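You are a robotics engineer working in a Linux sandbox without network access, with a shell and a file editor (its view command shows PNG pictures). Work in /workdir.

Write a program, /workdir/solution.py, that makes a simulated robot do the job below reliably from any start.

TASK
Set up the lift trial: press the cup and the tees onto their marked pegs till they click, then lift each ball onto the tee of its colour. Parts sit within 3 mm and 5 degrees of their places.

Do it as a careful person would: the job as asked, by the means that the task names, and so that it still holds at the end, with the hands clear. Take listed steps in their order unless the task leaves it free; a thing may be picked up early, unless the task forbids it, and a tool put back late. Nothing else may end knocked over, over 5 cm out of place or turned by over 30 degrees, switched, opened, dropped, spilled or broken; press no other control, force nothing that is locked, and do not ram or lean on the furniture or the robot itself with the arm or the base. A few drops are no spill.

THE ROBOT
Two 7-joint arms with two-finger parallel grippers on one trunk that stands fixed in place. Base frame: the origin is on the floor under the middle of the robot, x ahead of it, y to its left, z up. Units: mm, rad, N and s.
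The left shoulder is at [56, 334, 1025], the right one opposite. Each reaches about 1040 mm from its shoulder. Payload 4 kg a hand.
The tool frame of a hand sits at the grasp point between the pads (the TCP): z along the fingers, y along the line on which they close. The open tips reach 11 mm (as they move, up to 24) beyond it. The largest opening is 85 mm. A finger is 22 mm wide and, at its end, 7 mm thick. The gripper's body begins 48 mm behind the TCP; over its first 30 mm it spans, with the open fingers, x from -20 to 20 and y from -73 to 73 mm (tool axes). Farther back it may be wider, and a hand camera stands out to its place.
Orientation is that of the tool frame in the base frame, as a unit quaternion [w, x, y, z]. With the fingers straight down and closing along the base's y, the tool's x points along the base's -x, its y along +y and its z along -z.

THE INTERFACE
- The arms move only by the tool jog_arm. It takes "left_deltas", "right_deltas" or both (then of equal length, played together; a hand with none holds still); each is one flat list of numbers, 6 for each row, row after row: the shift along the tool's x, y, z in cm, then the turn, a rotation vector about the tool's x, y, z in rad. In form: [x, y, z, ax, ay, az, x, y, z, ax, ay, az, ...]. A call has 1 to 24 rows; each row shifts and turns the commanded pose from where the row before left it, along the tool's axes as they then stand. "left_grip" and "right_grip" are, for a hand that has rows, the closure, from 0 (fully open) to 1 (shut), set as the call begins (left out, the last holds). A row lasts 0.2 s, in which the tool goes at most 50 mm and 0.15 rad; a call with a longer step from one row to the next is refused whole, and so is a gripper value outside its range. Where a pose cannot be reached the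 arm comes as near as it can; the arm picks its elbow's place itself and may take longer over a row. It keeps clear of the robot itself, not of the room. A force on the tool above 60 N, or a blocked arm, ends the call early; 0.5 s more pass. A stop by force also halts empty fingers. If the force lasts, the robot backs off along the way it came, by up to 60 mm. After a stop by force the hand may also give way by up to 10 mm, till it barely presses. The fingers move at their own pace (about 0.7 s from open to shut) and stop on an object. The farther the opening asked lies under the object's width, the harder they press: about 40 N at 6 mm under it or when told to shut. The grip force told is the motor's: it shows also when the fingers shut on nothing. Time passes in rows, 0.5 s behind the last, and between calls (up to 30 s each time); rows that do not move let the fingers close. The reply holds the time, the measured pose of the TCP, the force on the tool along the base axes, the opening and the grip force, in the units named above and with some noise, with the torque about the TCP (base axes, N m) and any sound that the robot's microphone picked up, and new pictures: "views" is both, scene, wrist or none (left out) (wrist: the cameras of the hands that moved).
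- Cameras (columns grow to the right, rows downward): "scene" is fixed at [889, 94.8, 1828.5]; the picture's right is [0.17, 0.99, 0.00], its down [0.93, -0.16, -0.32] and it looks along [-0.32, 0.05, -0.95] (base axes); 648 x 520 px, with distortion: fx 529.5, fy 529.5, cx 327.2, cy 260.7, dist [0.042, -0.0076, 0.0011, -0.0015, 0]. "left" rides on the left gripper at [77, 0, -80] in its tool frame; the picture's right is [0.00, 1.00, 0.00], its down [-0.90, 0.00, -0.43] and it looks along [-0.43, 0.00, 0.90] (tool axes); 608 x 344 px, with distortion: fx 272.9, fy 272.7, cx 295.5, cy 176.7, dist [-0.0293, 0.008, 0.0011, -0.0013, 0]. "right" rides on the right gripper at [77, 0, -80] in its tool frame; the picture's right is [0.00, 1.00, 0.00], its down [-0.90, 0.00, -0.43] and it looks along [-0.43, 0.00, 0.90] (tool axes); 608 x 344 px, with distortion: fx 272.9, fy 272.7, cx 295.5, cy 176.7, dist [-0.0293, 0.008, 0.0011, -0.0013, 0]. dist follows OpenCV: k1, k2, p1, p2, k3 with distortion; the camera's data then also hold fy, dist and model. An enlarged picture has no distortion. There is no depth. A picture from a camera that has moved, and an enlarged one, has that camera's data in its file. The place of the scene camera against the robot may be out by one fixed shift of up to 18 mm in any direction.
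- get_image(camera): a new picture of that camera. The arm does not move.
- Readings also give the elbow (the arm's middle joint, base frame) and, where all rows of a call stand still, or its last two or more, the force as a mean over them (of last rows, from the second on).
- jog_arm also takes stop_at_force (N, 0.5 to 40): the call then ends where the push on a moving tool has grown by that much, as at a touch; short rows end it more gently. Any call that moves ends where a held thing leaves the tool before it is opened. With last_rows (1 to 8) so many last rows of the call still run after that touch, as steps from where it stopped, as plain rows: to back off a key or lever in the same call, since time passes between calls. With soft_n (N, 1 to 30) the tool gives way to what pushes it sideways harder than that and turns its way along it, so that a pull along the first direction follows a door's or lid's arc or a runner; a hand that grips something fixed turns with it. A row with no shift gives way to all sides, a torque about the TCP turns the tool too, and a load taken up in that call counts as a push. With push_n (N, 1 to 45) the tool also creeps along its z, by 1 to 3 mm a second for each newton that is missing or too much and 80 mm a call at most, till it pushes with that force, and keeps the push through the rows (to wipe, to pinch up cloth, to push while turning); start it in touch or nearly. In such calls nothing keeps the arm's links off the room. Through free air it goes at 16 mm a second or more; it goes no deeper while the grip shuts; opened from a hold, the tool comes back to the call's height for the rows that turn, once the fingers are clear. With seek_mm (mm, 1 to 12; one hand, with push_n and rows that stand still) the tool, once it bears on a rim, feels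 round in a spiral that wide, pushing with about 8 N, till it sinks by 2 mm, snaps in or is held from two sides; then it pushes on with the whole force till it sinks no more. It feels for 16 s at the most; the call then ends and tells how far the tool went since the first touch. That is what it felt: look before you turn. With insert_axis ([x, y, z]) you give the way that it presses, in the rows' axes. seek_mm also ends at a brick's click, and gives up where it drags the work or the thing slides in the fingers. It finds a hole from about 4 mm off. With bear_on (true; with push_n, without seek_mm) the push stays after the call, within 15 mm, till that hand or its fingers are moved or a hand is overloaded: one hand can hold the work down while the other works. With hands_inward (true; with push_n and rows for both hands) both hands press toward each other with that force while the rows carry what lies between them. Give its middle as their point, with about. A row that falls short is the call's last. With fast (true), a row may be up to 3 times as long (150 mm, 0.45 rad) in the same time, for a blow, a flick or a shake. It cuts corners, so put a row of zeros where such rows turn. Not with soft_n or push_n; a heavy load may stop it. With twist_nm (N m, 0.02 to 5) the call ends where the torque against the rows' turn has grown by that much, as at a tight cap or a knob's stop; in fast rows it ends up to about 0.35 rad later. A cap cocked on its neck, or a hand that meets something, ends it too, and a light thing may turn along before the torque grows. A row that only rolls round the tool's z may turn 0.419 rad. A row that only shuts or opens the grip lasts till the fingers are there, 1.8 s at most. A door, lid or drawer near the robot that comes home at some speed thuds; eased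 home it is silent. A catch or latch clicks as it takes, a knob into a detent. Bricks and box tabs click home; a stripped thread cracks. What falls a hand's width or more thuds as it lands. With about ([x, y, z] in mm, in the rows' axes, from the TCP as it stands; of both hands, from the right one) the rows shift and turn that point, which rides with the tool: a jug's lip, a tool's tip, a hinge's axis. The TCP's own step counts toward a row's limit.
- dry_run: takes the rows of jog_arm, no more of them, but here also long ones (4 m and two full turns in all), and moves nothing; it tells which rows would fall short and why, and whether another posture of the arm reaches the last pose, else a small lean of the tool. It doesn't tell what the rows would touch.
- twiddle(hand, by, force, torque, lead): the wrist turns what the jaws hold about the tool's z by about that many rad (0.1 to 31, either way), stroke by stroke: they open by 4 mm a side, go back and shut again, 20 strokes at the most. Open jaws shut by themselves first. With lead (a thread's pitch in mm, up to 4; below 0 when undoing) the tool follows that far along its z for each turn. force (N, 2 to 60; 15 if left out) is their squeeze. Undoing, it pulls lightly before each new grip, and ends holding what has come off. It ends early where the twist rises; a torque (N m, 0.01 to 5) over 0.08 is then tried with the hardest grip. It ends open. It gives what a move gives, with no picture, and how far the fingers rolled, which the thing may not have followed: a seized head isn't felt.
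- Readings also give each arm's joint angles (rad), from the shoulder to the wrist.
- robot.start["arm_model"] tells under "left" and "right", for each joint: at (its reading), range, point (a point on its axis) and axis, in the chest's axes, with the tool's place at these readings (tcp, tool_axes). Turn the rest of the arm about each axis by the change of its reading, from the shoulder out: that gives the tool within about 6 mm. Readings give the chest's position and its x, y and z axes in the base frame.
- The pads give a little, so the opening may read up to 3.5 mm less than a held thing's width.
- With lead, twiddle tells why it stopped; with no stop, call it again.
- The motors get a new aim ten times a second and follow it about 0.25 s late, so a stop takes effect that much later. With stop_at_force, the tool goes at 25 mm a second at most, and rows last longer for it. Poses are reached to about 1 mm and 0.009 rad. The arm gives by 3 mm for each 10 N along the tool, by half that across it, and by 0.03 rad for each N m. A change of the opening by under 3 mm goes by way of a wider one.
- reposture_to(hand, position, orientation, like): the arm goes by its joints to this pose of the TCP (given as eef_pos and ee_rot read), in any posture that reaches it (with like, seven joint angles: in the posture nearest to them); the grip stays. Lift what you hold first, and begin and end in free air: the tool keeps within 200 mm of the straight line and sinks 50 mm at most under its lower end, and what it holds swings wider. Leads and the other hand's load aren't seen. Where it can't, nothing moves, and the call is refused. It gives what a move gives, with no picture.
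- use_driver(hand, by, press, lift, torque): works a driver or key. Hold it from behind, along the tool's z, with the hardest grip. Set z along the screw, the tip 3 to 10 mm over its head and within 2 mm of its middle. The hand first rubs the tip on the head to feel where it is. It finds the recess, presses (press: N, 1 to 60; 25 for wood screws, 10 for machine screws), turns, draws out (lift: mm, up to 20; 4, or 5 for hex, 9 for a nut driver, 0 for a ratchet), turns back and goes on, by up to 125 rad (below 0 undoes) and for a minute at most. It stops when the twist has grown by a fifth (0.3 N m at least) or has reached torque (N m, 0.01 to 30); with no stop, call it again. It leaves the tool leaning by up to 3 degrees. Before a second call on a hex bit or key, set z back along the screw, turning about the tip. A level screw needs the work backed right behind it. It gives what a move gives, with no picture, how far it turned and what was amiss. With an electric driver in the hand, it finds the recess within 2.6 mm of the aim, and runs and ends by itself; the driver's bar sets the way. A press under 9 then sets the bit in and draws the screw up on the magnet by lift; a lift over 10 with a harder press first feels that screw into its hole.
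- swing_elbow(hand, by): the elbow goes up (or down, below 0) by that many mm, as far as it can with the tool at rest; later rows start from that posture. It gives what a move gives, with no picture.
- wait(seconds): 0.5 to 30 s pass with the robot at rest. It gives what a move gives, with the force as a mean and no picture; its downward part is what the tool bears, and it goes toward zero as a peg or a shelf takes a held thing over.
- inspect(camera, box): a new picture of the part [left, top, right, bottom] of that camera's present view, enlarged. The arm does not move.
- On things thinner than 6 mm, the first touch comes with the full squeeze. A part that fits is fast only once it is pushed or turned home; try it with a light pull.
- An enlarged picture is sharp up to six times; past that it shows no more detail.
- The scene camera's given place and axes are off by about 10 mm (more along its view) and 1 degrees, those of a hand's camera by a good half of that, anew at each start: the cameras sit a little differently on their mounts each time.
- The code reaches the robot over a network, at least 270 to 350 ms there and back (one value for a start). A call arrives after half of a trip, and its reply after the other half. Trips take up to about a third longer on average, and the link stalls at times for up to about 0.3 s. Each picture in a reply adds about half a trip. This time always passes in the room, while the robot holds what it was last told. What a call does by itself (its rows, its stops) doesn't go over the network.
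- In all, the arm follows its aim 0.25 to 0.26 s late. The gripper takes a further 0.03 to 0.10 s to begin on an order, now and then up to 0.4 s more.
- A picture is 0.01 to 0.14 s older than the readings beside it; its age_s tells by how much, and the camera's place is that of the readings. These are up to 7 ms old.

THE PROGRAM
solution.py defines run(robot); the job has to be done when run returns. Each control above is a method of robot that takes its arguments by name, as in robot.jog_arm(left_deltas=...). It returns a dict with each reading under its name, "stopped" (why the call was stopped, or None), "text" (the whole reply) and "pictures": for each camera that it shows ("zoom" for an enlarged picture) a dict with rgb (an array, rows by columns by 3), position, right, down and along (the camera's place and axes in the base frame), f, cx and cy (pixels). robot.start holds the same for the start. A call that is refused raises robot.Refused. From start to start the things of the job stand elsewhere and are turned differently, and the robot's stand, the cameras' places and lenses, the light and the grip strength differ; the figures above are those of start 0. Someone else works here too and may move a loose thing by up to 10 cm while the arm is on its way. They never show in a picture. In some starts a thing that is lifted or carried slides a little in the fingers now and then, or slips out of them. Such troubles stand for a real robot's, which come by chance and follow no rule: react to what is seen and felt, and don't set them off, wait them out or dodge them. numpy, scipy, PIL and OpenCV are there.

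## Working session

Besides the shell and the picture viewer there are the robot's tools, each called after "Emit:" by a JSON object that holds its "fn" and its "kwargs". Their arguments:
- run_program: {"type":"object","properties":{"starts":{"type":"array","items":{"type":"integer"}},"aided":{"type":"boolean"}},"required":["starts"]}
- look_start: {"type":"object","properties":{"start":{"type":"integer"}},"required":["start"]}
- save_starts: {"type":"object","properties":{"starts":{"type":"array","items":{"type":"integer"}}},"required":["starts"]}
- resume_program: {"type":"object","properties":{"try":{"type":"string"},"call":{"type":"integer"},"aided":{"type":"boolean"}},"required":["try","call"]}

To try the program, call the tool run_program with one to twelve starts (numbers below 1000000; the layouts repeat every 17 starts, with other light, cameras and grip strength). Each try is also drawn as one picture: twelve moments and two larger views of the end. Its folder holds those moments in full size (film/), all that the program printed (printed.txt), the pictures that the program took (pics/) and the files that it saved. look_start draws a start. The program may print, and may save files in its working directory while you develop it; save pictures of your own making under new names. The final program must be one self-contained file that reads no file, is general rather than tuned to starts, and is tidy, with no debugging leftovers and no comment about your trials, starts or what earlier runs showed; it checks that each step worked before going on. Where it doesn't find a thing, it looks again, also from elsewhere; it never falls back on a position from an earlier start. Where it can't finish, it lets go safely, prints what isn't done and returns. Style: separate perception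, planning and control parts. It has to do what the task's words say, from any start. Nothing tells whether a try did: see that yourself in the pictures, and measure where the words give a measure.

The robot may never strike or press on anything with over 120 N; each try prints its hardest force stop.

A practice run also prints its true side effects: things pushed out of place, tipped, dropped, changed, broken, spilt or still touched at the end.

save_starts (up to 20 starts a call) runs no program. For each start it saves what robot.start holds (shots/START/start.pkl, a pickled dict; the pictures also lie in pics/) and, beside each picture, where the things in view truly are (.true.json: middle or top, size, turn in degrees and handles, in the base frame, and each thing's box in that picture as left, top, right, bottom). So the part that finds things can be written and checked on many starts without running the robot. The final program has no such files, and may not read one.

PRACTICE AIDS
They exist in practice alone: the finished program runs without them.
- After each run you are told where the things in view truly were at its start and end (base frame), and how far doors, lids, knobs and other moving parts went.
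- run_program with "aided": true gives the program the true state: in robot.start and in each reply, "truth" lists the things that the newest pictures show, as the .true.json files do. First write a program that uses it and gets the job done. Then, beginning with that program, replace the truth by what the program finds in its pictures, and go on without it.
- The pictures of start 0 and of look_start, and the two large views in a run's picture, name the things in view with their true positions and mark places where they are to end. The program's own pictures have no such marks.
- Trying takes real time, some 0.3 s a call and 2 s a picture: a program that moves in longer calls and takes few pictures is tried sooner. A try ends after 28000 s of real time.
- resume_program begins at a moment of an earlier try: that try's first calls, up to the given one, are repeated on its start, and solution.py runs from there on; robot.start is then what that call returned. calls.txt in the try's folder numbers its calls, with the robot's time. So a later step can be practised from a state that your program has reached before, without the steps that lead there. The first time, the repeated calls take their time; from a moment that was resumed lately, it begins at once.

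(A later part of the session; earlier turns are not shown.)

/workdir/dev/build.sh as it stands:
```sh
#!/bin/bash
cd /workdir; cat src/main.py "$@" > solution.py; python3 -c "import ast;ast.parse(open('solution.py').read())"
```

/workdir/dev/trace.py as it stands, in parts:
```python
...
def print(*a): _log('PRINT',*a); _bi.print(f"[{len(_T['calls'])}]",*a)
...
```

Emit:
{"fn": "run_program", "kwargs": {"starts": [200,201,202,203,204,205,206,207,208,209,210,211]}}

```text
start 200: the program ran to its end; ended at 555 s after 316 calls; force stops 0; side effects: none; picture: runs/025_start200/film.png
truly, at the start (base frame, mm): trial board middle [741.0, -2.0, 741.0], turned -88.0 degrees; practice ball middle [743.0, 305.0, 764.0], turned 177.0 degrees; practice ball middle [683.0, 278.0, 764.0], turned 177.0 degrees; practice ball middle [746.0, 364.0, 764.0], turned 177.0 degrees; practice ball middle [686.0, 338.0, 764.0], turned 177.0 degrees; practice ball middle [740.0, 245.0, 764.0], turned 177.0 degrees; red tee middle [631.0, -16.0, 748.0], turned -84.0 degrees; yellow tee middle [602.0, 60.0, 760.0], turned -103.0 degrees; green tee middle [637.0, -82.0, 773.0], turned -78.0 degrees; blue tee middle [739.0, -249.0, 785.0], turned -93.0 degrees; purple tee middle [652.0, -275.0, 798.0], turned -91.0 degrees; catch cup middle [630.0, -157.0, 763.0], turned -73.0 degrees; ball rest middle [714.0, 306.0, 738.0], turned -93.0 degrees; usb stick middle [886.0, 275.0, 734.0], turned -110.0 degrees; table tennis ball middle [885.0, 420.0, 754.0], turned 179.0 degrees
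truly, at the end (base frame, mm): trial board middle [741.0, -2.0, 741.0], turned -88.0 degrees; practice ball middle [739.0, 148.0, 793.0], turned 75.0 degrees; practice ball middle [741.0, 90.0, 818.0], turned -148.0 degrees; practice ball middle [743.0, 33.0, 843.0], turned 129.0 degrees; practice ball middle [746.0, -25.0, 868.0], turned 139.0 degrees; practice ball middle [748.0, -83.0, 893.0], turned 142.0 degrees; red tee middle [739.0, 148.0, 759.0], turned -17.0 degrees; yellow tee middle [741.0, 90.0, 771.0], turned -107.0 degrees; green tee middle [743.0, 33.0, 784.0], turned -73.0 degrees; blue tee middle [746.0, -25.0, 796.0], turned -76.0 degrees; purple tee middle [748.0, -83.0, 809.0], turned -78.0 degrees; catch cup middle [751.0, -151.0, 774.0], turned -95.0 degrees; ball rest middle [713.0, 306.0, 738.0], turned -93.0 degrees
truly, parts that move: space bar slides from 0 (shut) to 1 (open) mm: -0 at the start, -0 to -0 on the way, -0 at the end; laptop power button slides from 0 (shut) to 1 (open) mm: -0 at the start, -0 to -0 on the way, -0 at the end
The cup did not click.
Setback: the right hand was stopped: stopped in row 1 (right hand): the force on the tool changed by as much as was asked; the commanded pose now lies on the row's line, as far along as the tool got.
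The lift trial is set up.

start 201: the program ran to its end; ended at 536 s after 306 calls; force stops 0; side effects: none; picture: runs/025_start201/film.png
truly, at the start (base frame, mm): trial board middle [741.0, -1.0, 741.0], turned -92.0 degrees; practice ball middle [734.0, 334.0, 764.0], turned -158.0 degrees; practice ball middle [691.0, 285.0, 764.0], turned -158.0 degrees; practice ball middle [712.0, 390.0, 764.0], turned -158.0 degrees; practice ball middle [669.0, 341.0, 764.0], turned -158.0 degrees; practice ball middle [756.0, 279.0, 764.0], turned -158.0 degrees; red tee middle [650.0, 35.0, 748.0], turned -89.0 degrees; yellow tee middle [581.0, 51.0, 760.0], turned -55.0 degrees; green tee middle [614.0, -56.0, 773.0], turned -124.0 degrees; blue tee middle [619.0, -143.0, 785.0], turned -78.0 degrees; purple tee middle [608.0, -313.0, 798.0], turned -106.0 degrees; catch cup middle [605.0, -233.0, 763.0], turned -91.0 degrees; ball rest middle [707.0, 324.0, 738.0], turned -68.0 degrees
truly, at the end (base frame, mm): trial board middle [741.0, -1.0, 741.0], turned -92.0 degrees; practice ball middle [749.0, 149.0, 793.0], turned -165.0 degrees; practice ball middle [748.0, 91.0, 818.0], turned -156.0 degrees; practice ball middle [746.0, 33.0, 843.0], turned 125.0 degrees; practice ball middle [744.0, -25.0, 868.0], turned 152.0 degrees; practice ball middle [742.0, -83.0, 893.0], turned 165.0 degrees; red tee middle [749.0, 149.0, 759.0], turned -36.0 degrees; yellow tee middle [748.0, 91.0, 771.0], turned -60.0 degrees; green tee middle [746.0, 33.0, 784.0], turned -102.0 degrees; blue tee middle [744.0, -25.0, 796.0], turned -73.0 degrees; purple tee middle [742.0, -83.0, 809.0], turned -87.0 degrees; catch cup middle [741.0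, -151.0, 774.0], turned 17.0 degrees; ball rest middle [707.0, 323.0, 738.0], turned -68.0 degrees
truly, parts that move: space bar slides from 0 (shut) to 1 (open) mm: -0 at the start, -0 to -0 on the way, -0 at the end
Setback: the cup has moved.
The lift trial is set up.

start 202: the program ran to its end; ended at 517 s after 312 calls; force stops 0; side effects: none; picture: runs/025_start202/film.png
truly, at the start (base frame, mm): trial board middle [730.0, -17.0, 741.0], turned -89.0 degrees; practice ball middle [768.0, 280.0, 764.0], turned -176.0 degrees; practice ball middle [712.0, 246.0, 764.0], turned -176.0 degrees; practice ball middle [765.0, 340.0, 764.0], turned -176.0 degrees; practice ball middle [709.0, 306.0, 764.0], turned -176.0 degrees; practice ball middle [772.0, 220.0, 764.0], turned -176.0 degrees; red tee middle [625.0, -53.0, 748.0], turned -70.0 degrees; yellow tee middle [616.0, 107.0, 760.0], turned -71.0 degrees; green tee middle [581.0, 19.0, 773.0], turned -88.0 degrees; blue tee middle [708.0, -245.0, 785.0], turned -65.0 degrees; purple tee middle [764.0, -320.0, 798.0], turned -95.0 degrees; catch cup middle [631.0, -268.0, 763.0], turned -115.0 degrees; ball rest middle [739.0, 278.0, 738.0], turned -86.0 degrees
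truly, at the end (base frame, mm): trial board middle [730.0, -17.0, 741.0], turned -89.0 degrees; practice ball middle [732.0, 133.0, 793.0], turned -160.0 degrees; practice ball middle [733.0, 75.0, 818.0], turned -153.0 degrees; practice ball middle [733.0, 17.0, 843.0], turned 131.0 degrees; practice ball middle [734.0, -41.0, 868.0], turned 137.0 degrees; practice ball middle [735.0, -99.0, 893.0], turned 170.0 degrees; red tee middle [732.0, 133.0, 759.0], turned -82.0 degrees; yellow tee middle [733.0, 75.0, 771.0], turned -70.0 degrees; green tee middle [733.0, 17.0, 784.0], turned -83.0 degrees; blue tee middle [734.0, -41.0, 796.0], turned -49.0 degrees; purple tee middle [735.0, -99.0, 809.0], turned -77.0 degrees; catch cup middle [736.0, -167.0, 774.0], turned -158.0 degrees; ball rest middle [739.0, 279.0, 738.0], turned -86.0 degrees
truly, parts that move: space bar slides from 0 (shut) to 1 (open) mm: -0 at the start, -0 to -0 on the way, -0 at the end; laptop power button slides from 0 (shut) to 1 (open) mm: -0 at the start, -0 to -0 on the way, -0 at the end
Setback: the yellow tee is not seen where it was.
The lift trial is set up.

start 203: the program ran to its end; ended at 465 s after 259 calls; force stops 0; side effects: none; picture: runs/025_start203/film.png
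truly, at the start (base frame, mm): trial board middle [745.0, 0.0, 741.0], turned -90.0 degrees; practice ball middle [682.0, 328.0, 764.0], turned 149.0 degrees; practice ball middle [616.0, 332.0, 764.0], turned 149.0 degrees; practice ball middle [712.0, 380.0, 764.0], turned 149.0 degrees; practice ball middle [647.0, 384.0, 764.0], turned 149.0 degrees; practice ball middle [651.0, 277.0, 764.0], turned 149.0 degrees; red tee middle [656.0, 35.0, 748.0], turned -92.0 degrees; yellow tee middle [588.0, 65.0, 760.0], turned -100.0 degrees; green tee middle [571.0, 4.0, 773.0], turned -80.0 degrees; blue tee middle [708.0, -256.0, 785.0], turned -70.0 degrees; purple tee middle [666.0, -329.0, 798.0], turned -58.0 degrees; catch cup middle [596.0, -196.0, 763.0], turned -68.0 degrees; ball rest middle [657.0, 343.0, 738.0], turned -121.0 degrees
truly, at the end (base frame, mm): trial board middle [745.0, 0.0, 741.0], turned -90.0 degrees; practice ball middle [749.0, 150.0, 793.0], turned 74.0 degrees; practice ball middle [749.0, 92.0, 818.0], turned -1.0 degrees; practice ball middle [749.0, 34.0, 843.0], turned 102.0 degrees; practice ball middle [749.0, -24.0, 868.0], turned 98.0 degrees; practice ball middle [749.0, -82.0, 893.0], turned 114.0 degrees; red tee middle [749.0, 150.0, 759.0], turned -169.0 degrees; yellow tee middle [749.0, 92.0, 771.0], turned -26.0 degrees; green tee middle [749.0, 34.0, 784.0], turned -85.0 degrees; blue tee middle [749.0, -24.0, 796.0], turned -73.0 degrees; purple tee middle [749.0, -82.0, 809.0], turned -37.0 degrees; catch cup middle [749.0, -150.0, 774.0], turned -67.0 degrees; ball rest middle [657.0, 343.0, 738.0], turned -121.0 degrees
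truly, parts that move: space bar slides from 0 (shut) to 1 (open) mm: -0 at the start, -0 to -0 on the way, -0 at the end; laptop power button slides from 0 (shut) to 1 (open) mm: -0 at the start, -0 to -0 on the way, -0 at the end
The lift trial is set up.

start 204: the program ran to its end; ended at 465 s after 276 calls; force stops 0; side effects: none; picture: runs/025_start204/film.png
truly, at the start (base frame, mm): trial board middle [743.0, 6.0, 741.0], turned -90.0 degrees; practice ball middle [766.0, 347.0, 764.0], turned -177.0 degrees; practice ball middle [709.0, 313.0, 764.0], turned -177.0 degrees; practice ball middle [762.0, 407.0, 764.0], turned -177.0 degrees; practice ball middle [706.0, 373.0, 764.0], turned -177.0 degrees; practice ball middle [769.0, 287.0, 764.0], turned -177.0 degrees; red tee middle [655.0, 5.0, 748.0], turned -80.0 degrees; yellow tee middle [646.0, 111.0, 760.0], turned -110.0 degrees; green tee middle [591.0, 6.0, 773.0], turned -73.0 degrees; blue tee middle [764.0, -241.0, 785.0], turned -106.0 degrees; purple tee middle [696.0, -318.0, 798.0], turned -60.0 degrees; catch cup middle [602.0, -186.0, 763.0], turned -98.0 degrees
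truly, at the end (base frame, mm): trial board middle [743.0, 6.0, 741.0], turned -90.0 degrees; practice ball middle [747.0, 156.0, 793.0], turned -163.0 degrees; practice ball middle [747.0, 98.0, 818.0], turned -154.0 degrees; practice ball middle [747.0, 40.0, 843.0], turned 134.0 degrees; practice ball middle [747.0, -18.0, 868.0], turned 126.0 degrees; practice ball middle [746.0, -76.0, 893.0], turned 143.0 degrees; red tee middle [747.0, 156.0, 759.0], turned -164.0 degrees; yellow tee middle [747.0, 98.0, 771.0], turned -115.0 degrees; green tee middle [747.0, 40.0, 784.0], turned -76.0 degrees; blue tee middle [747.0, -18.0, 796.0], turned -88.0 degrees; purple tee middle [746.0, -76.0, 809.0], turned -41.0 degrees; catch cup middle [746.0, -144.0, 774.0], turned -98.0 degrees; ball rest middle [736.0, 344.0, 738.0], turned -87.0 degrees
truly, parts that move: space bar slides from 0 (shut) to 1 (open) mm: -0 at the start, -0 to -0 on the way, -0 at the end
The lift trial is set up.

start 205: the program ran to its end; ended at 515 s after 304 calls; force stops 0; side effects: none; picture: runs/025_start205/film.png
truly, at the start (base frame, mm): trial board middle [737.0, -14.0, 741.0], turned -92.0 degrees; practice ball middle [682.0, 303.0, 764.0], turned -168.0 degrees; practice ball middle [632.0, 261.0, 764.0], turned -168.0 degrees; practice ball middle [670.0, 362.0, 764.0], turned -168.0 degrees; practice ball middle [619.0, 320.0, 764.0], turned -168.0 degrees; practice ball middle [695.0, 244.0, 764.0], turned -168.0 degrees; red tee middle [652.0, -38.0, 748.0], turned -96.0 degrees; yellow tee middle [641.0, 99.0, 760.0], turned -77.0 degrees; green tee middle [645.0, -141.0, 773.0], turned -88.0 degrees; blue tee middle [757.0, -262.0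, 785.0], turned -87.0 degrees; purple tee middle [695.0, -254.0, 798.0], turned -93.0 degrees; catch cup middle [598.0, -216.0, 763.0], turned -100.0 degrees; ball rest middle [654.0, 297.0, 738.0], turned -78.0 degrees
truly, at the end (base frame, mm): trial board middle [737.0, -14.0, 741.0], turned -92.0 degrees; practice ball middle [745.0, 135.0, 793.0], turned -167.0 degrees; practice ball middle [743.0, 78.0, 818.0], turned -163.0 degrees; practice ball middle [742.0, 20.0, 843.0], turned 128.0 degrees; practice ball middle [740.0, -38.0, 868.0], turned 144.0 degrees; practice ball middle [738.0, -96.0, 893.0], turned 158.0 degrees; red tee middle [745.0, 135.0, 759.0], turned -78.0 degrees; yellow tee middle [743.0, 78.0, 771.0], turned -83.0 degrees; green tee middle [742.0, 20.0, 784.0], turned -79.0 degrees; blue tee middle [740.0, -38.0, 796.0], turned -59.0 degrees; purple tee middle [738.0, -96.0, 809.0], turned -81.0 degrees; catch cup middle [736.0, -164.0, 774.0], turned -129.0 degrees; ball rest middle [653.0, 297.0, 738.0], turned -78.0 degrees
truly, parts that move: space bar slides from 0 (shut) to 1 (open) mm: -0 at the start, -0 to -0 on the way, -0 at the end; laptop power button slides from 0 (shut) to 1 (open) mm: -0 at the start, -0 to -0 on the way, -0 at the end
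Setback: the cup is not seen where it was.
The lift trial is set up.

start 206: the program ran to its end; ended at 505 s after 287 calls; force stops 0; side effects: none; picture: runs/025_start206/film.png
truly, at the start (base frame, mm): trial board middle [733.0, 8.0, 741.0], turned -91.0 degrees; practice ball middle [652.0, 317.0, 764.0], turned 179.0 degrees; practice ball middle [594.0, 289.0, 764.0], turned 179.0 degrees; practice ball middle [654.0, 377.0, 764.0], turned 179.0 degrees; practice ball middle [595.0, 349.0, 764.0], turned 179.0 degrees; practice ball middle [651.0, 257.0, 764.0], turned 179.0 degrees; red tee middle [637.0, -55.0, 748.0], turned -108.0 degrees; yellow tee middle [578.0, 65.0, 760.0], turned -73.0 degrees; green tee middle [570.0, -17.0, 773.0], turned -76.0 degrees; blue tee middle [758.0, -248.0, 785.0], turned -122.0 degrees; purple tee middle [739.0, -355.0, 798.0], turned -106.0 degrees; catch cup middle [590.0, -206.0, 763.0], turned -72.0 degrees; ball rest middle [623.0, 318.0, 738.0], turned -91.0 degrees; usb stick middle [886.0, 275.0, 734.0], turned -110.0 degrees; table tennis ball middle [885.0, 420.0, 754.0], turned 179.0 degrees; table tennis ball middle [870.0, 485.0, 754.0], turned -15.0 degrees
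truly, at the end (base frame, mm): trial board middle [733.0, 8.0, 741.0], turned -91.0 degrees; practice ball middle [740.0, 158.0, 793.0], turned -164.0 degrees; practice ball middle [739.0, 100.0, 818.0], turned -156.0 degrees; practice ball middle [738.0, 42.0, 843.0], turned 132.0 degrees; practice ball middle [737.0, -16.0, 868.0], turned 129.0 degrees; practice ball middle [736.0, -74.0, 893.0], turned 144.0 degrees; red tee middle [740.0, 158.0, 759.0], turned -91.0 degrees; yellow tee middle [739.0, 100.0, 771.0], turned -88.0 degrees; green tee middle [738.0, 42.0, 784.0], turned -79.0 degrees; blue tee middle [737.0, -16.0, 796.0], turned -104.0 degrees; purple tee middle [736.0, -74.0, 809.0], turned -83.0 degrees; catch cup middle [735.0, -142.0, 774.0], turned -70.0 degrees; ball rest middle [624.0, 318.0, 738.0], turned -91.0 degrees
truly, parts that move: space bar slides from 0 (shut) to 1 (open) mm: -0 at the start, -0 to -0 on the way, -0 at the end; laptop power button slides from 0 (shut) to 1 (open) mm: -0 at the start, -0 to -0 on the way, -0 at the end
Setback: the red tee is not seen where it was.
The lift trial is set up.

start 207: the program ran to its end; ended at 450 s after 263 calls; force stops 0; side effects: none; picture: runs/025_start207/film.png
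truly, at the start (base frame, mm): trial board middle [747.0, 4.0, 741.0], turned -89.0 degrees; practice ball middle [678.0, 348.0, 764.0], turned -156.0 degrees; practice ball middle [638.0, 296.0, 764.0], turned -156.0 degrees; practice ball middle [654.0, 402.0, 764.0], turned -156.0 degrees; practice ball middle [613.0, 351.0, 764.0], turned -156.0 degrees; practice ball middle [703.0, 293.0, 764.0], turned -156.0 degrees; red tee middle [651.0, 23.0, 748.0], turned -70.0 degrees; yellow tee middle [593.0, 58.0, 760.0], turned -109.0 degrees; green tee middle [662.0, -55.0, 773.0], turned -105.0 degrees; blue tee middle [659.0, -142.0, 785.0], turned -84.0 degrees; purple tee middle [703.0, -291.0, 798.0], turned -107.0 degrees; catch cup middle [622.0, -266.0, 763.0], turned -69.0 degrees; ball rest middle [652.0, 336.0, 738.0], turned -66.0 degrees
truly, at the end (base frame, mm): trial board middle [747.0, 4.0, 741.0], turned -89.0 degrees; practice ball middle [748.0, 154.0, 793.0], turned -162.0 degrees; practice ball middle [749.0, 96.0, 818.0], turned -142.0 degrees; practice ball middle [750.0, 38.0, 843.0], turned 132.0 degrees; practice ball middle [751.0, -20.0, 868.0], turned 164.0 degrees; practice ball middle [752.0, -78.0, 893.0], turned 166.0 degrees; red tee middle [748.0, 154.0, 759.0], turned -26.0 degrees; yellow tee middle [749.0, 96.0, 771.0], turned -113.0 degrees; green tee middle [750.0, 38.0, 784.0], turned -131.0 degrees; blue tee middle [751.0, -20.0, 796.0], turned -77.0 degrees; purple tee middle [752.0, -78.0, 809.0], turned -91.0 degrees; catch cup middle [753.0, -146.0, 774.0], turned -111.0 degrees; ball rest middle [652.0, 334.0, 738.0], turned -66.0 degrees
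truly, parts that move: space bar slides from 0 (shut) to 1 (open) mm: -0 at the start, -0 to -0 on the way, -0 at the end; laptop power button slides from 0 (shut) to 1 (open) mm: -0 at the start, -0 to -0 on the way, -0 at the end
The lift trial is set up.

start 208: the program ran to its end; ended at 494 s after 284 calls; force stops 0; side effects: none; picture: runs/025_start208/film.png
truly, at the start (base frame, mm): trial board middle [728.0, 1.0, 741.0], turned -91.0 degrees; practice ball middle [751.0, 363.0, 764.0], turned -162.0 degrees; practice ball middle [706.0, 316.0, 764.0], turned -162.0 degrees; practice ball middle [733.0, 420.0, 764.0], turned -162.0 degrees; practice ball middle [687.0, 373.0, 764.0], turned -162.0 degrees; practice ball middle [770.0, 306.0, 764.0], turned -162.0 degrees; red tee middle [645.0, -19.0, 748.0], turned -87.0 degrees; yellow tee middle [636.0, 70.0, 760.0], turned -90.0 degrees; green tee middle [581.0, 1.0, 773.0], turned -114.0 degrees; blue tee middle [626.0, -136.0, 785.0], turned -78.0 degrees; purple tee middle [691.0, -309.0, 798.0], turned -78.0 degrees; catch cup middle [601.0, -210.0, 763.0], turned -78.0 degrees; ball rest middle [724.0, 354.0, 738.0], turned -72.0 degrees; usb stick middle [886.0, 275.0, 734.0], turned -110.0 degrees; table tennis ball middle [885.0, 420.0, 754.0], turned 179.0 degrees; table tennis ball middle [870.0, 485.0, 754.0], turned -15.0 degrees
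truly, at the end (base frame, mm): trial board middle [728.0, 1.0, 741.0], turned -91.0 degrees; practice ball middle [735.0, 151.0, 793.0], turned -163.0 degrees; practice ball middle [734.0, 93.0, 818.0], turned -155.0 degrees; practice ball middle [733.0, 35.0, 843.0], turned 124.0 degrees; practice ball middle [731.0, -23.0, 868.0], turned 146.0 degrees; practice ball middle [730.0, -81.0, 893.0], turned 158.0 degrees; red tee middle [735.0, 151.0, 759.0], turned -169.0 degrees; yellow tee middle [734.0, 93.0, 771.0], turned -92.0 degrees; green tee middle [733.0, 35.0, 784.0], turned -118.0 degrees; blue tee middle [731.0, -23.0, 796.0], turned -72.0 degrees; purple tee middle [730.0, -81.0, 809.0], turned -57.0 degrees; catch cup middle [728.0, -149.0, 774.0], turned -66.0 degrees; ball rest middle [724.0, 353.0, 738.0], turned -72.0 degrees
truly, parts that move: space bar slides from 0 (shut) to 1 (open) mm: -0 at the start, -0 to -0 on the way, -0 at the end; laptop power button slides from 0 (shut) to 1 (open) mm: -0 at the start, -0 to -0 on the way, -0 at the end
The lift trial is set up.

start 209: the program ran to its end; ended at 441 s after 256 calls; force stops 0; side effects: none; picture: runs/025_start209/film.png
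truly, at the start (base frame, mm): trial board middle [740.0, 15.0, 741.0], turned -91.0 degrees; practice ball middle [754.0, 362.0, 764.0], turned -155.0 degrees; practice ball middle [714.0, 311.0, 764.0], turned -155.0 degrees; practice ball middle [729.0, 417.0, 764.0], turned -155.0 degrees; practice ball middle [689.0, 365.0, 764.0], turned -155.0 degrees; practice ball middle [779.0, 308.0, 764.0], turned -155.0 degrees; red tee middle [616.0, -13.0, 748.0], turned -82.0 degrees; yellow tee middle [660.0, 62.0, 760.0], turned -73.0 degrees; green tee middle [653.0, -145.0, 773.0], turned -115.0 degrees; blue tee middle [713.0, -266.0, 785.0], turned -106.0 degrees; purple tee middle [704.0, -343.0, 798.0], turned -104.0 degrees; catch cup middle [644.0, -245.0, 763.0], turned -104.0 degrees; ball rest middle [728.0, 350.0, 738.0], turned -65.0 degrees
truly, at the end (base frame, mm): trial board middle [740.0, 15.0, 741.0], turned -91.0 degrees; practice ball middle [748.0, 165.0, 793.0], turned -164.0 degrees; practice ball middle [746.0, 107.0, 818.0], turned -154.0 degrees; practice ball middle [745.0, 49.0, 843.0], turned 135.0 degrees; practice ball middle [744.0, -9.0, 868.0], turned 156.0 degrees; practice ball middle [742.0, -67.0, 893.0], turned 166.0 degrees; red tee middle [748.0, 165.0, 759.0], turned -76.0 degrees; yellow tee middle [746.0, 107.0, 771.0], turned -73.0 degrees; green tee middle [745.0, 49.0, 784.0], turned -104.0 degrees; blue tee middle [744.0, -9.0, 796.0], turned -52.0 degrees; purple tee middle [742.0, -67.0, 809.0], turned -82.0 degrees; catch cup middle [741.0, -135.0, 774.0], turned -96.0 degrees; ball rest middle [728.0, 351.0, 738.0], turned -65.0 degrees
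truly, parts that move: space bar slides from 0 (shut) to 1 (open) mm: -0 at the start, -0 to -0 on the way, -0 at the end
The lift trial is set up.

start 210: the program ran to its end; ended at 472 s after 263 calls; force stops 0; side effects: none; picture: runs/025_start210/film.png
truly, at the start (base frame, mm): trial board middle [745.0, 0.0, 741.0], turned -90.0 degrees; practice ball middle [743.0, 319.0, 764.0], turned -158.0 degrees; practice ball middle [701.0, 269.0, 764.0], turned -158.0 degrees; practice ball middle [721.0, 374.0, 764.0], turned -158.0 degrees; practice ball middle [678.0, 325.0, 764.0], turned -158.0 degrees; practice ball middle [766.0, 263.0, 764.0], turned -158.0 degrees; red tee middle [624.0, 66.0, 748.0], turned -125.0 degrees; yellow tee middle [661.0, 135.0, 760.0], turned -56.0 degrees; green tee middle [642.0, -129.0, 773.0], turned -86.0 degrees; blue tee middle [732.0, -229.0, 785.0], turned -88.0 degrees; purple tee middle [712.0, -314.0, 798.0], turned -83.0 degrees; catch cup middle [635.0, -217.0, 763.0], turned -95.0 degrees
truly, at the end (base frame, mm): trial board middle [745.0, 0.0, 741.0], turned -90.0 degrees; practice ball middle [749.0, 150.0, 793.0], turned -162.0 degrees; practice ball middle [749.0, 92.0, 818.0], turned -146.0 degrees; practice ball middle [749.0, 34.0, 843.0], turned 134.0 degrees; practice ball middle [749.0, -24.0, 868.0], turned 155.0 degrees; practice ball middle [749.0, -82.0, 893.0], turned 166.0 degrees; red tee middle [749.0, 150.0, 759.0], turned -125.0 degrees; yellow tee middle [749.0, 92.0, 771.0], turned -63.0 degrees; green tee middle [749.0, 34.0, 784.0], turned -78.0 degrees; blue tee middle [749.0, -24.0, 796.0], turned -53.0 degrees; purple tee middle [749.0, -82.0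, 809.0], turned -65.0 degrees; catch cup middle [749.0, -150.0, 774.0], turned -131.0 degrees; ball rest middle [716.0, 307.0, 738.0], turned -68.0 degrees
truly, parts that move: space bar slides from 0 (shut) to 1 (open) mm: -0 at the start, -0 to -0 on the way, -0 at the end
The lift trial is set up.

start 211: the program ran to its end; ended at 463 s after 273 calls; force stops 0; side effects: none; picture: runs/025_start211/film.png
truly, at the start (base frame, mm): trial board middle [736.0, -13.0, 741.0], turned -94.0 degrees; practice ball middle [689.0, 308.0, 764.0], turned -176.0 degrees; practice ball middle [634.0, 274.0, 764.0], turned -176.0 degrees; practice ball middle [685.0, 368.0, 764.0], turned -176.0 degrees; practice ball middle [629.0, 334.0, 764.0], turned -176.0 degrees; practice ball middle [694.0, 248.0, 764.0], turned -176.0 degrees; red tee middle [645.0, -46.0, 748.0], turned -89.0 degrees; yellow tee middle [594.0, 25.0, 760.0], turned -96.0 degrees; green tee middle [627.0, -97.0, 773.0], turned -89.0 degrees; blue tee middle [672.0, -235.0, 785.0], turned -82.0 degrees; purple tee middle [659.0, -322.0, 798.0], turned -84.0 degrees; catch cup middle [597.0, -188.0, 763.0], turned -118.0 degrees; ball rest middle [660.0, 306.0, 738.0], turned -86.0 degrees
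truly, at the end (base frame, mm): trial board middle [736.0, -13.0, 741.0], turned -94.0 degrees; practice ball middle [751.0, 136.0, 793.0], turned -170.0 degrees; practice ball middle [747.0, 79.0, 818.0], turned -165.0 degrees; practice ball middle [742.0, 21.0, 843.0], turned 121.0 degrees; practice ball middle [738.0, -37.0, 868.0], turned 132.0 degrees; practice ball middle [734.0, -95.0, 893.0], turned 149.0 degrees; red tee middle [751.0, 136.0, 759.0], turned 9.0 degrees; yellow tee middle [747.0, 79.0, 771.0], turned -98.0 degrees; green tee middle [742.0, 21.0, 784.0], turned -84.0 degrees; blue tee middle [738.0, -37.0, 796.0], turned -48.0 degrees; purple tee middle [734.0, -95.0, 809.0], turned -66.0 degrees; catch cup middle [730.0, -163.0, 774.0], turned -179.0 degrees; ball rest middle [660.0, 307.0, 738.0], turned -86.0 degrees
truly, parts that move: space bar slides from 0 (shut) to 1 (open) mm: -0 at the start, -0 to -0 on the way, -0 at the end
The lift trial is set up.
```

```bash
cd /workdir; ls runs/025_start200; cat runs/025_start200/printed.txt; sed -n 1,110p runs/025_start200/calls.txt | cut -c1-260
```

```text
calls.txt
film
film.png
pics
printed.txt
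solution.py
The cup did not click.
Setback: the right hand was stopped: stopped in row 1 (right hand): the force on the tool changed by as much as was asked; the commanded pose now lies on the row's line, as far along as the tool got.
The lift trial is set up.
1 5.6 s jog_arm
2 6.6 s reposture_to
3 12.3 s jog_arm
4 14.5 s reposture_to
5 14.8 s get_image
6 15.5 s dry_run
7 18.7 s jog_arm
8 19.1 s get_image
9 19.6 s dry_run
10 22.2 s jog_arm
11 22.5 s get_image
12 23.0 s dry_run
13 26.1 s jog_arm
14 26.5 s get_image
15 27.1 s dry_run
16 30.5 s jog_arm
17 30.8 s get_image
18 34.8 s jog_arm
19 46.8 s reposture_to
20 47.1 s dry_run
21 50.4 s jog_arm
22 50.7 s get_image
23 51.3 s dry_run
24 53.8 s jog_arm
25 54.2 s get_image
26 54.7 s dry_run
27 57.9 s jog_arm
28 58.2 s get_image
29 58.7 s dry_run
30 62.7 s jog_arm
31 63.1 s get_image
32 67.3 s jog_arm
33 72.1 s reposture_to
34 72.4 s get_image
35 102.9 s dry_run
36 106.2 s jog_arm
37 106.5 s get_image
38 107.0 s get_image
39 110.6 s jog_arm
40 111.0 s get_image
41 113.6 s jog_arm
42 114.4 s dry_run
43 116.8 s jog_arm
44 117.2 s get_image
45 117.7 s get_image
46 120.2 s jog_arm
47 122.2 s jog_arm
48 123.4 s jog_arm
49 125.9 s jog_arm
50 127.4 s jog_arm
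51 128.4 s dry_run
52 134.0 s jog_arm
53 136.0 s jog_arm
54 139.8 s jog_arm
55 141.0 s jog_arm
56 142.2 s jog_arm
57 143.5 s jog_arm
58 145.8 s wait
59 147.2 s jog_arm
60 149.6 s jog_arm
61 150.8 s reposture_to
62 151.1 s get_image
63 154.1 s dry_run
64 156.6 s jog_arm
65 156.9 s get_image
66 157.5 s dry_run
67 160.0 s jog_arm
68 160.3 s get_image
69 160.8 s get_image
70 163.9 s dry_run
71 166.5 s jog_arm
72 166.8 s get_image
73 167.4 s get_image
74 169.2 s jog_arm
75 172.1 s jog_arm
76 172.4 s get_image
77 174.0 s jog_arm
78 175.9 s jog_arm
79 178.8 s dry_run
80 183.8 s jog_arm
81 184.2 s get_image
82 184.6 s get_image
83 187.1 s jog_arm
84 192.1 s jog_arm
85 193.4 s jog_arm
86 197.2 s jog_arm
87 198.4 s jog_arm
88 199.7 s jog_arm
89 202.0 s dry_run
90 203.5 s jog_arm
91 206.4 s jog_arm
92 206.7 s get_image
93 207.2 s get_image
94 209.0 s jog_arm
95 211.8 s jog_arm
96 213.1 s jog_arm
97 214.4 s jog_arm
98 214.7 s get_image
99 216.5 s jog_arm
100 217.0 s dry_run
101 220.5 s jog_arm
102 220.8 s get_image
103 221.3 s get_image
104 223.6 s jog_arm
105 225.1 s jog_arm
106 226.3 s jog_arm
107 227.5 s jog_arm
108 231.8 s jog_arm
109 233.1 s jog_arm
110 234.3 s jog_arm
```

View /workdir/runs/025_start200/film.png

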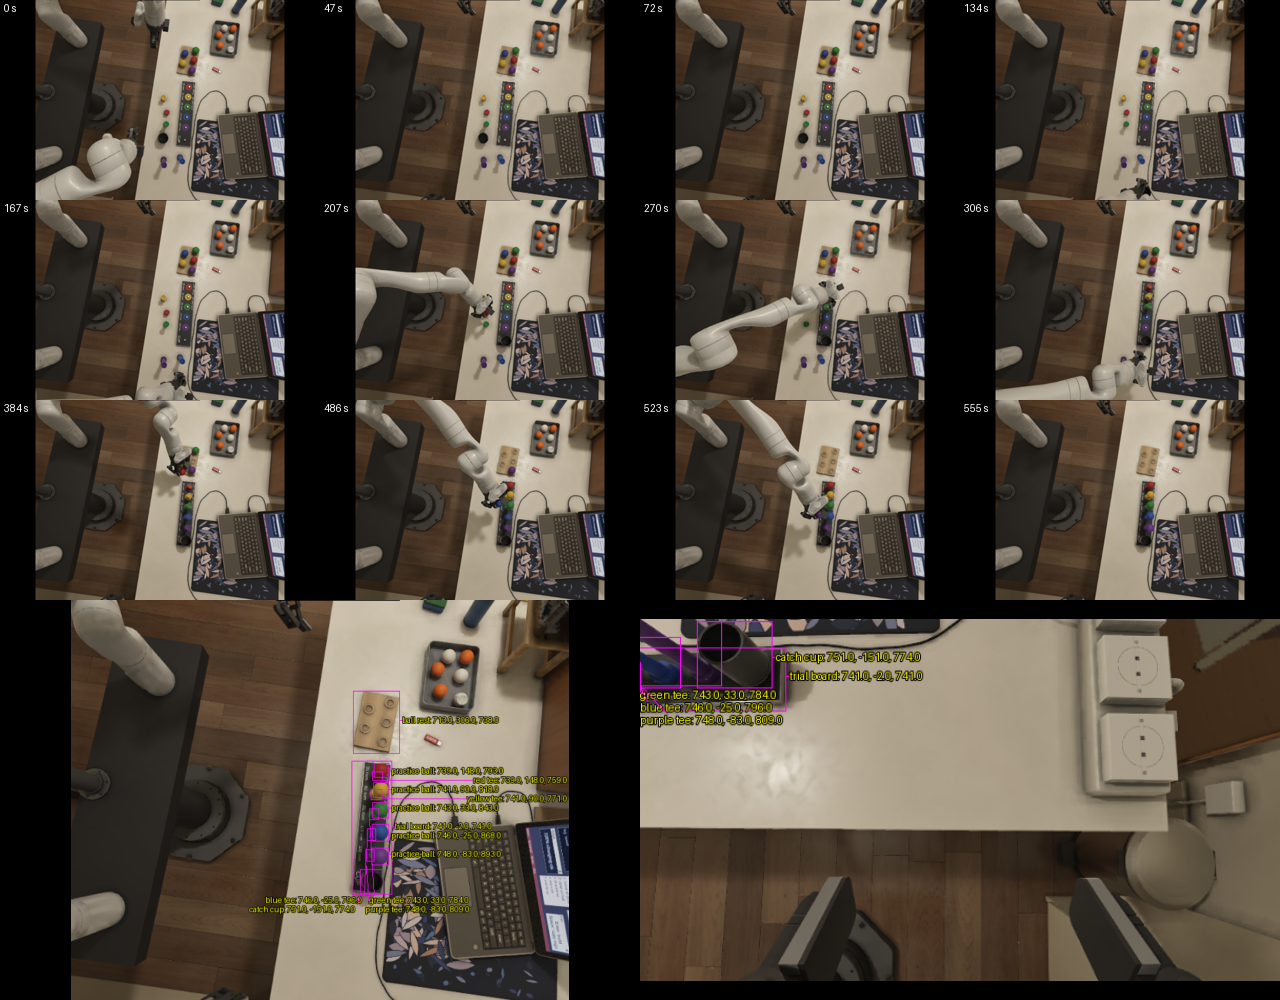

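```bash
cd /workdir; dev/build.sh dev/trace.py; ls runs/025_start200/pics | head -40; cat dev/tl.sh
```

```text
000_left.json
000_left.png
000_right.json
000_right.png
000_scene.json
000_scene.png
007_scene.json
007_scene.png
010_left.json
010_left.png
014_left.json
014_left.png
017_left.json
017_left.png
021_left.json
021_left.png
027_right.json
027_right.png
031_right.json
031_right.png
034_right.json
034_right.png
038_right.json
038_right.png
042_scene.json
042_scene.png
046_right.json
046_right.png
047_scene.json
047_scene.png
049_right.json
049_right.png
054_right.json
054_right.png
055_scene.json
055_scene.png
076_scene.json
076_scene.png
079_right.json
079_right.png
#!/bin/bash
# tl.sh run from to : trace lines for calls from..to
awk -v a=$2 -v b=$3 '{s=$0; sub(/^\[ */,"",s); n=s+0; if(n>=a&&n<=b) print}' /workdir/runs/$1/trace.txt | grep -v fit_board | sed -E "s/'(left|right)_grip'/g/; s/'stop_at_force'/saf/; s/ q $//; s/(None )+/- /g" | cut -c1-${4:-230}
```

Emit:
{"fn": "run_program", "kwargs": {"starts": [200], "aided": true}}

```text
start 200: the program ran to its end; ended at 490 s after 278 calls; force stops 0; side effects: none; picture: runs/026_start200/film.png
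truly, at the start (base frame, mm): trial board middle [741.0, -2.0, 741.0], turned -88.0 degrees; practice ball middle [743.0, 305.0, 764.0], turned 177.0 degrees; practice ball middle [683.0, 278.0, 764.0], turned 177.0 degrees; practice ball middle [746.0, 364.0, 764.0], turned 177.0 degrees; practice ball middle [686.0, 338.0, 764.0], turned 177.0 degrees; practice ball middle [740.0, 245.0, 764.0], turned 177.0 degrees; red tee middle [631.0, -16.0, 748.0], turned -84.0 degrees; yellow tee middle [602.0, 60.0, 760.0], turned -103.0 degrees; green tee middle [637.0, -82.0, 773.0], turned -78.0 degrees; blue tee middle [739.0, -249.0, 785.0], turned -93.0 degrees; purple tee middle [652.0, -275.0, 798.0], turned -91.0 degrees; catch cup middle [630.0, -157.0, 763.0], turned -73.0 degrees; ball rest middle [714.0, 306.0, 738.0], turned -93.0 degrees; usb stick middle [886.0, 275.0, 734.0], turned -110.0 degrees; table tennis ball middle [885.0, 420.0, 754.0], turned 179.0 degrees
truly, at the end (base frame, mm): trial board middle [741.0, -2.0, 741.0], turned -88.0 degrees; practice ball middle [739.0, 148.0, 793.0], turned 75.0 degrees; practice ball middle [741.0, 90.0, 818.0], turned -149.0 degrees; practice ball middle [744.0, 33.0, 843.0], turned 131.0 degrees; practice ball middle [746.0, -25.0, 868.0], turned 139.0 degrees; practice ball middle [749.0, -83.0, 893.0], turned 143.0 degrees; red tee middle [739.0, 148.0, 759.0], turned -17.0 degrees; yellow tee middle [741.0, 90.0, 771.0], turned -107.0 degrees; green tee middle [744.0, 33.0, 784.0], turned -74.0 degrees; blue tee middle [746.0, -25.0, 796.0], turned -76.0 degrees; purple tee middle [749.0, -83.0, 809.0], turned -77.0 degrees; catch cup middle [751.0, -151.0, 774.0], turned -94.0 degrees; ball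 rest middle [713.0, 306.0, 738.0], turned -93.0 degrees
truly, parts that move: space bar slides from 0 (shut) to 1 (open) mm: -0 at the start, -0 to -0 on the way, -0 at the end; laptop power button slides from 0 (shut) to 1 (open) mm: -0 at the start, -0 to -0 on the way, -0 at the end
[278] The lift trial is set up.
```

```bash
cd /workdir; dev/tl.sh 026_start200 33 56 330; echo; sed -n 33,60p runs/026_start200/calls.txt | tr '\n' ';'
```

```text
[ 33 t= 70.0] reposture_to right [499.7, -432.8, 1022.7] [-0.442, 0.07, -0.094, 2.014, -0.311, 0.581, 0.567]
[ 34 t= 70.0] ev5 update - 52.0s red ball:[-0.4, 0.4, 0.4] yellow ball:[0.2, 0.5, 0.8] green ball:[-0.3, 1.4, 0.6] blue ball:[0.1, 0.7, -0.0] purple ball:[-0.4, 0.5, 0.4] cup:[0.2, 0.7, 0.6] red tee:[0.4, 0.3, 0.1] yellow tee:[-0.1, -0.0, 0.6] green tee:[0.1, 0.4, 0.1] blue tee:[1.2, 0.3, 0.6] purple tee:[-0.1, 0.7, 0.5] | board
[ 34 t= 70.0] ev0 calibrate True 59.9s board:[4.0, 1.1, 0.9] axis [0.04, -1.0, 0.0] true tilt 0 table 730.6 match 0.97 0.98 scene [-5.5, -7.3, -18.5][-0.0047, 0.0015, -0.0038] left [1.9, 4.0, -16.5][-0.0024, -0.0019, 0.0036] right [-6.0, -3.6, 3.8][0.0042, 0.0098, -0.0086]
[ 34 t= 70.0] ===== cup
[ 36 t=104.2] jog right 12 {g: 0.19} [627.2, -158.8, 839.2] gap 68.9 F [-0.4, -0.1, 0.9] q [-0.0, 0.1, 0.1, -0.1]
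[ 38 t=104.2] ev7 update - 0.3s  | board 0.99 | 0.89 0.89 0.90 0.89 0.89 0.89 0.91 0.89 0.84 0.97 0.88
[ 38 t=104.2] ev8 refine True 0.1s cup:[0.9, 1.1, 0.6] match 1.00 moved [0.7, 0.4, 0.1]
[ 39 t=107.0] jog right 2 {} [627.6, -156.6, 837.7] gap 68.9 F [-0.7, 0.5, 0.6]
[ 40 t=109.9] jog right 2 {saf: 8} [628.2, -156.9, 790.4] gap 68.9 F [0.6, -0.2, 0.2]
[ 41 t=111.1] jog right 2 {} [628.2, -155.8, 788.4] gap 68.9 F [0.2, -0.2, -0.6]
[ 42 t=111.1] ev9 update - 0.1s  | board 0.99 | - 0.91 0.76 - 0.75 0.98 0.86
[ 42 t=111.1] ev10 refine True 0.1s cup:[0.9, 0.8, 0.6] match 0.95 moved [-0.1, -0.4, 0.0]
[ 43 t=114.0] jog right 1 {g: 1.0} [628.1, -156.0, 788.4] gap 56.0 F [0.5, -0.8, -0.2]
[ 45 t=117.3] jog right 8 {} [656.2, -140.6, 842.4] gap 56.0 F [0.3, 0.1, -0.6] q [0.4, -0.0, 0.3, -0.5]
[ 47 t=117.3] ev11 refine_held True 0.1s cup:[-0.2, 0.3, -0.3] axis [0.01, 0.01, 1.0] true tilt 1 match 0.99 moved [-1.4, -0.1, 0.2] axis [0.008, 0.007, 1.0]
[ 47 t=117.3] ev12 update - 0.2s  | board 0.99 | 0.88 0.88 0.91 0.91 0.90 0.99 0.93 0.90 - 0.95 0.95
[ 48 t=120.8] jog right 5 {} [750.2, -150.8, 843.4] gap 56.0 F [0.0, -0.1, -0.5]
[ 49 t=122.8] jog right 2 {saf: 8} [749.3, -150.2, 813.8] gap 56.0 F [0.6, 0.2, -1.0]
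[ 50 t=124.1] jog right 2 {} [749.8, -150.9, 815.3] gap 56.0 F [-0.3, 0.5, -0.2]
[ 51 t=127.2] jog right 4 {'push_n': 14, 'seek_mm': 4} [749.5, -151.4, 799.6] gap 56.0 F [2.1, -0.1, -0.4] q  the right tool went since the first touch: [0.2, -0.1, -0.8] heard: snap stopped in row 4 (right hand): it sank and bears again, or is held from two sides; the commanded pose is now t
[ 52 t=128.4] jog right 1 {g: 0.19} [749.4, -151.4, 799.5] gap 70.0 F [0.6, -0.2, 0.3]
[ 53 t=129.7] jog right 2 {} [750.6, -152.8, 849.7] gap 70.0 F [-0.1, 0.6, 0.1]
[ 53 t=129.7] ===== red tee
[ 55 t=133.7] jog right 3 {} [747.5, -152.1, 957.8] gap 70.0 F [0.0, -0.7, -0.6]
[ 56 t=136.6] jog right 10 {g: 0.52} [629.1, -12.4, 822.0] gap 40.6 F [0.2, -0.4, 0.4] q [0.6, 0.0, 0.8, -1.3]

33 70.0 s reposture_to;34 70.5 s get_image;35 101.0 s dry_run;36 104.2 s jog_arm;37 104.6 s get_image;38 105.1 s get_image;39 107.0 s jog_arm;40 109.9 s jog_arm;41 111.1 s jog_arm;42 111.4 s get_image;43 114.0 s jog_arm;44 114.9 s dry_run;45 117.3 s jog_arm;46 117.7 s get_image;47 118.2 s get_image;48 120.8 s jog_arm;49 122.8 s jog_arm;50 124.1 s jog_arm;51 127.2 s jog_arm;52 128.4 s jog_arm;53 129.7 s jog_arm;54 132.3 s dry_run;55 133.7 s jog_arm;56 136.6 s jog_arm;57 136.9 s get_image;58 137.4 s get_image;59 139.4 s jog_arm;60 142.2 s jog_arm;
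```

```bash
cd /workdir; cat > solution.py <<'EOF'
def run(robot):
    s = robot.start
    print({k: v for k, v in s.items() if k.startswith("right") or k in ("stopped", "heard", "time")})
    print(s["text"][-700:])
    for cam in ("right",):
        r = robot.get_image(camera=cam)
        print([(t.get("name"), t.get("middle"), t.get("turn"), t.get("tilt")) for t in r.get("truth", []) if "cup" in str(t.get("name")) or "board" in str(t.get("name"))])
        print([t for t in r.get("truth", []) if "cup" in str(t.get("name"))])
EOF
```

```text
(no output)
```

Emit:
{"fn": "resume_program", "kwargs": {"try": "025_start200", "call": 49, "aided": true}}

```text
start 200: the program ran to its end; ended at 126 s after 1 calls; force stops 0; side effects: trial cup is still touched; picture: runs/027_start200/film.png
truly, at the start (base frame, mm): trial board middle [741.0, -2.0, 741.0], turned -88.0 degrees; practice ball middle [743.0, 305.0, 764.0], turned 177.0 degrees; practice ball middle [683.0, 278.0, 764.0], turned 177.0 degrees; practice ball middle [746.0, 364.0, 764.0], turned 177.0 degrees; practice ball middle [686.0, 338.0, 764.0], turned 177.0 degrees; practice ball middle [740.0, 245.0, 764.0], turned 177.0 degrees; red tee middle [631.0, -16.0, 748.0], turned -84.0 degrees; yellow tee middle [602.0, 60.0, 760.0], turned -103.0 degrees; green tee middle [637.0, -82.0, 773.0], turned -78.0 degrees; blue tee middle [739.0, -249.0, 785.0], turned -93.0 degrees; purple tee middle [652.0, -275.0, 798.0], turned -91.0 degrees; catch cup middle [630.0, -157.0, 763.0], turned -73.0 degrees; ball rest middle [714.0, 306.0, 738.0], turned -93.0 degrees; usb stick middle [886.0, 275.0, 734.0], turned -110.0 degrees; table tennis ball middle [885.0, 420.0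, 754.0], turned 179.0 degrees
truly, at the end (base frame, mm): trial board middle [741.0, -2.0, 741.0], turned -88.0 degrees; practice ball middle [743.0, 305.0, 764.0], turned 177.0 degrees; practice ball middle [683.0, 278.0, 764.0], turned 177.0 degrees; practice ball middle [746.0, 364.0, 764.0], turned 177.0 degrees; practice ball middle [686.0, 338.0, 764.0], turned 177.0 degrees; practice ball middle [740.0, 245.0, 764.0], turned 177.0 degrees; red tee middle [631.0, -16.0, 748.0], turned -84.0 degrees; yellow tee middle [602.0, 60.0, 760.0], turned -103.0 degrees; green tee middle [637.0, -82.0, 773.0], turned -78.0 degrees; blue tee middle [739.0, -249.0, 785.0], turned -93.0 degrees; purple tee middle [652.0, -275.0, 798.0], turned -91.0 degrees; catch cup middle [752.0, -151.0, 774.0], turned -94.0 degrees; gamepad cord middle [934.0, -240.0, 733.0]; gamepad plug middle [973.0, 38.0, 742.0], turned 13.0 degrees; space bar middle [1048.0, -128.0, 750.0], slid to -0.0 (shut 0.0, open 1.0); desk mat middle [1045.0, -212.0, 731.0], turned -179.0 degrees
truly, parts that move: space bar slides from 0 (shut) to 1 (open) mm: -0 at the start, -0 to -0 on the way, -0 at the end
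{'stopped': 'stopped in row 4 (right hand): it sank and bears again, or is held from two sides; the commanded pose is now the measured one', 'time': 125.0, 'right_eef_pos': [748.3, -150.9, 809.6], 'right_ee_rot': [0.017, 0.965, -0.041, 0.259], 'right_wrist_force': [0.9, -1.3, -0.2], 'right_mean force': [-2.46, -1.64, 5.85], 'right_moment': [0.06, 0.01, -0.07], 'right_finger_gap': 56.2, 'right_grip_force': 35.8, 'right_joint angles': [0.511, 0.918, 0.298, 1.388, 0.007, 0.386, -0.471], 'right_elbow': [355.3, -172.3, 1278.7], "right joints allow a turn about the tool's z of": [3.316, -4.363], 'heard': 'snap'}
_pos: [748.3, -150.9, 809.6]
right_ee_rot: [0.017, 0.965, -0.041, 0.259]
right_wrist_force: [0.9, -1.3, -0.2]
right_mean force: [-2.46, -1.64, 5.85]
right_moment: [0.06, 0.01, -0.07]
right_finger_gap: 56.2
right_grip_force: 35.8
right_joint angles: [0.511, 0.918, 0.298, 1.388, 0.007, 0.386, -0.471]
right_elbow: [355.3, -172.3, 1278.7]
right joints allow a turn about the tool's z of: [3.316, -4.363]
the right tool went since the first touch: [-0.9, 0.2, -0.8]
chest position: [0.1, -0.1, 1025.0]
chest axes: [[1.0, 0.0, 0.0], [0.0, 1.0, 0.0], [0.0, 0.0, 1.0]]
heard: snap
stopped in row 4 (right hand): it sank and bears again, or is held from two sides; the commanded pose is now the measured one
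[('trial board', None, None, 0), ('catch cup', None, None, 0)]
[{'name': 'catch cup', 'centre': [752.0, -151.0, 774.0], 'size': [56.0, 56.0, 66.0], 'yaw': -94.0, 'tilt': 0, 'foot_top_z': [741.0, 807.0]}]
```

Emit:
{"fn": "resume_program", "kwargs": {"try": "025_start200", "call": 44, "aided": true}}

```text
start 200: the program ran to its end; ended at 117 s after 1 calls; force stops 0; side effects: trial cup is still touched; picture: runs/028_start200/film.png
truly, at the start (base frame, mm): trial board middle [741.0, -2.0, 741.0], turned -88.0 degrees; practice ball middle [743.0, 305.0, 764.0], turned 177.0 degrees; practice ball middle [683.0, 278.0, 764.0], turned 177.0 degrees; practice ball middle [746.0, 364.0, 764.0], turned 177.0 degrees; practice ball middle [686.0, 338.0, 764.0], turned 177.0 degrees; practice ball middle [740.0, 245.0, 764.0], turned 177.0 degrees; red tee middle [631.0, -16.0, 748.0], turned -84.0 degrees; yellow tee middle [602.0, 60.0, 760.0], turned -103.0 degrees; green tee middle [637.0, -82.0, 773.0], turned -78.0 degrees; blue tee middle [739.0, -249.0, 785.0], turned -93.0 degrees; purple tee middle [652.0, -275.0, 798.0], turned -91.0 degrees; catch cup middle [630.0, -157.0, 763.0], turned -73.0 degrees; ball rest middle [714.0, 306.0, 738.0], turned -93.0 degrees; usb stick middle [886.0, 275.0, 734.0], turned -110.0 degrees; table tennis ball middle [885.0, 420.0, 754.0], turned 179.0 degrees
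truly, at the end (base frame, mm): trial board middle [741.0, -2.0, 741.0], turned -88.0 degrees; practice ball middle [743.0, 305.0, 764.0], turned 177.0 degrees; practice ball middle [683.0, 278.0, 764.0], turned 177.0 degrees; practice ball middle [746.0, 364.0, 764.0], turned 177.0 degrees; practice ball middle [686.0, 338.0, 764.0], turned 177.0 degrees; practice ball middle [740.0, 245.0, 764.0], turned 177.0 degrees; red tee middle [631.0, -16.0, 748.0], turned -84.0 degrees; yellow tee middle [602.0, 60.0, 760.0], turned -103.0 degrees; green tee middle [637.0, -82.0, 773.0], turned -78.0 degrees; blue tee middle [739.0, -249.0, 785.0], turned -93.0 degrees; purple tee middle [652.0, -275.0, 798.0], turned -91.0 degrees; catch cup middle [659.0, -140.0, 816.0], turned -94.0 degrees; gamepad cord middle [934.0, -240.0, 733.0]; gamepad plug middle [973.0, 38.0, 742.0], turned 13.0 degrees; ball rest middle [714.0, 306.0, 738.0], turned -93.0 degrees; space bar middle [1048.0, -128.0, 750.0], slid to -0.0 (shut 0.0, open 1.0)
truly, parts that move: space bar slides from 0 (shut) to 1 (open) mm: -0 at the start, -0 to -0 on the way, -0 at the end
{'stopped': None, 'time': 116.4, 'right_eef_pos': [655.1, -140.0, 841.5], 'right_ee_rot': [0.014, 0.965, -0.044, 0.258], 'right_wrist_force': [-0.6, -0.9, -0.5], 'right_moment': [0.01, 0.01, -0.03], 'right_finger_gap': 56.2, 'right_grip_force': 35.7, 'right_joint angles': [0.675, 0.735, 0.384, 1.702, 0.024, 0.286, -0.557], 'right_elbow': [285.3, -158.3, 1334.7]}
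taken
[('trial board', None, None, 0), ('catch cup', None, None, 0)]
[{'name': 'catch cup', 'centre': [659.0, -140.0, 816.0], 'size': [56.0, 56.0, 66.0], 'yaw': -94.0, 'tilt': 0, 'foot_top_z': [783.0, 849.0]}]
```

```bash
cd /workdir; ls runs/026_start200/pics | grep png | sed -n 12,22p | tr '\n' ' '; python3 - <<'EOF'
from PIL import Image
import glob
a=Image.open('/workdir/runs/025_start200/pics/054_right.png')
b=sorted(glob.glob('/workdir/runs/026_start200/pics/05*_right.png'))
print(b)
b=Image.open(b[-1])
im=Image.new('RGB',(a.width*2,a.height)); im.paste(a,(0,0)); im.paste(b,(a.width,0)); im.save('/workdir/v/b1.png')
EOF
```

```text
039_right.png 043_scene.png 047_right.png 048_scene.png 053_right.png 058_right.png 059_scene.png 071_right.png 072_scene.png 076_right.png 081_right.png ['/workdir/runs/026_start200/pics/053_right.png', '/workdir/runs/026_start200/pics/058_right.png']
```

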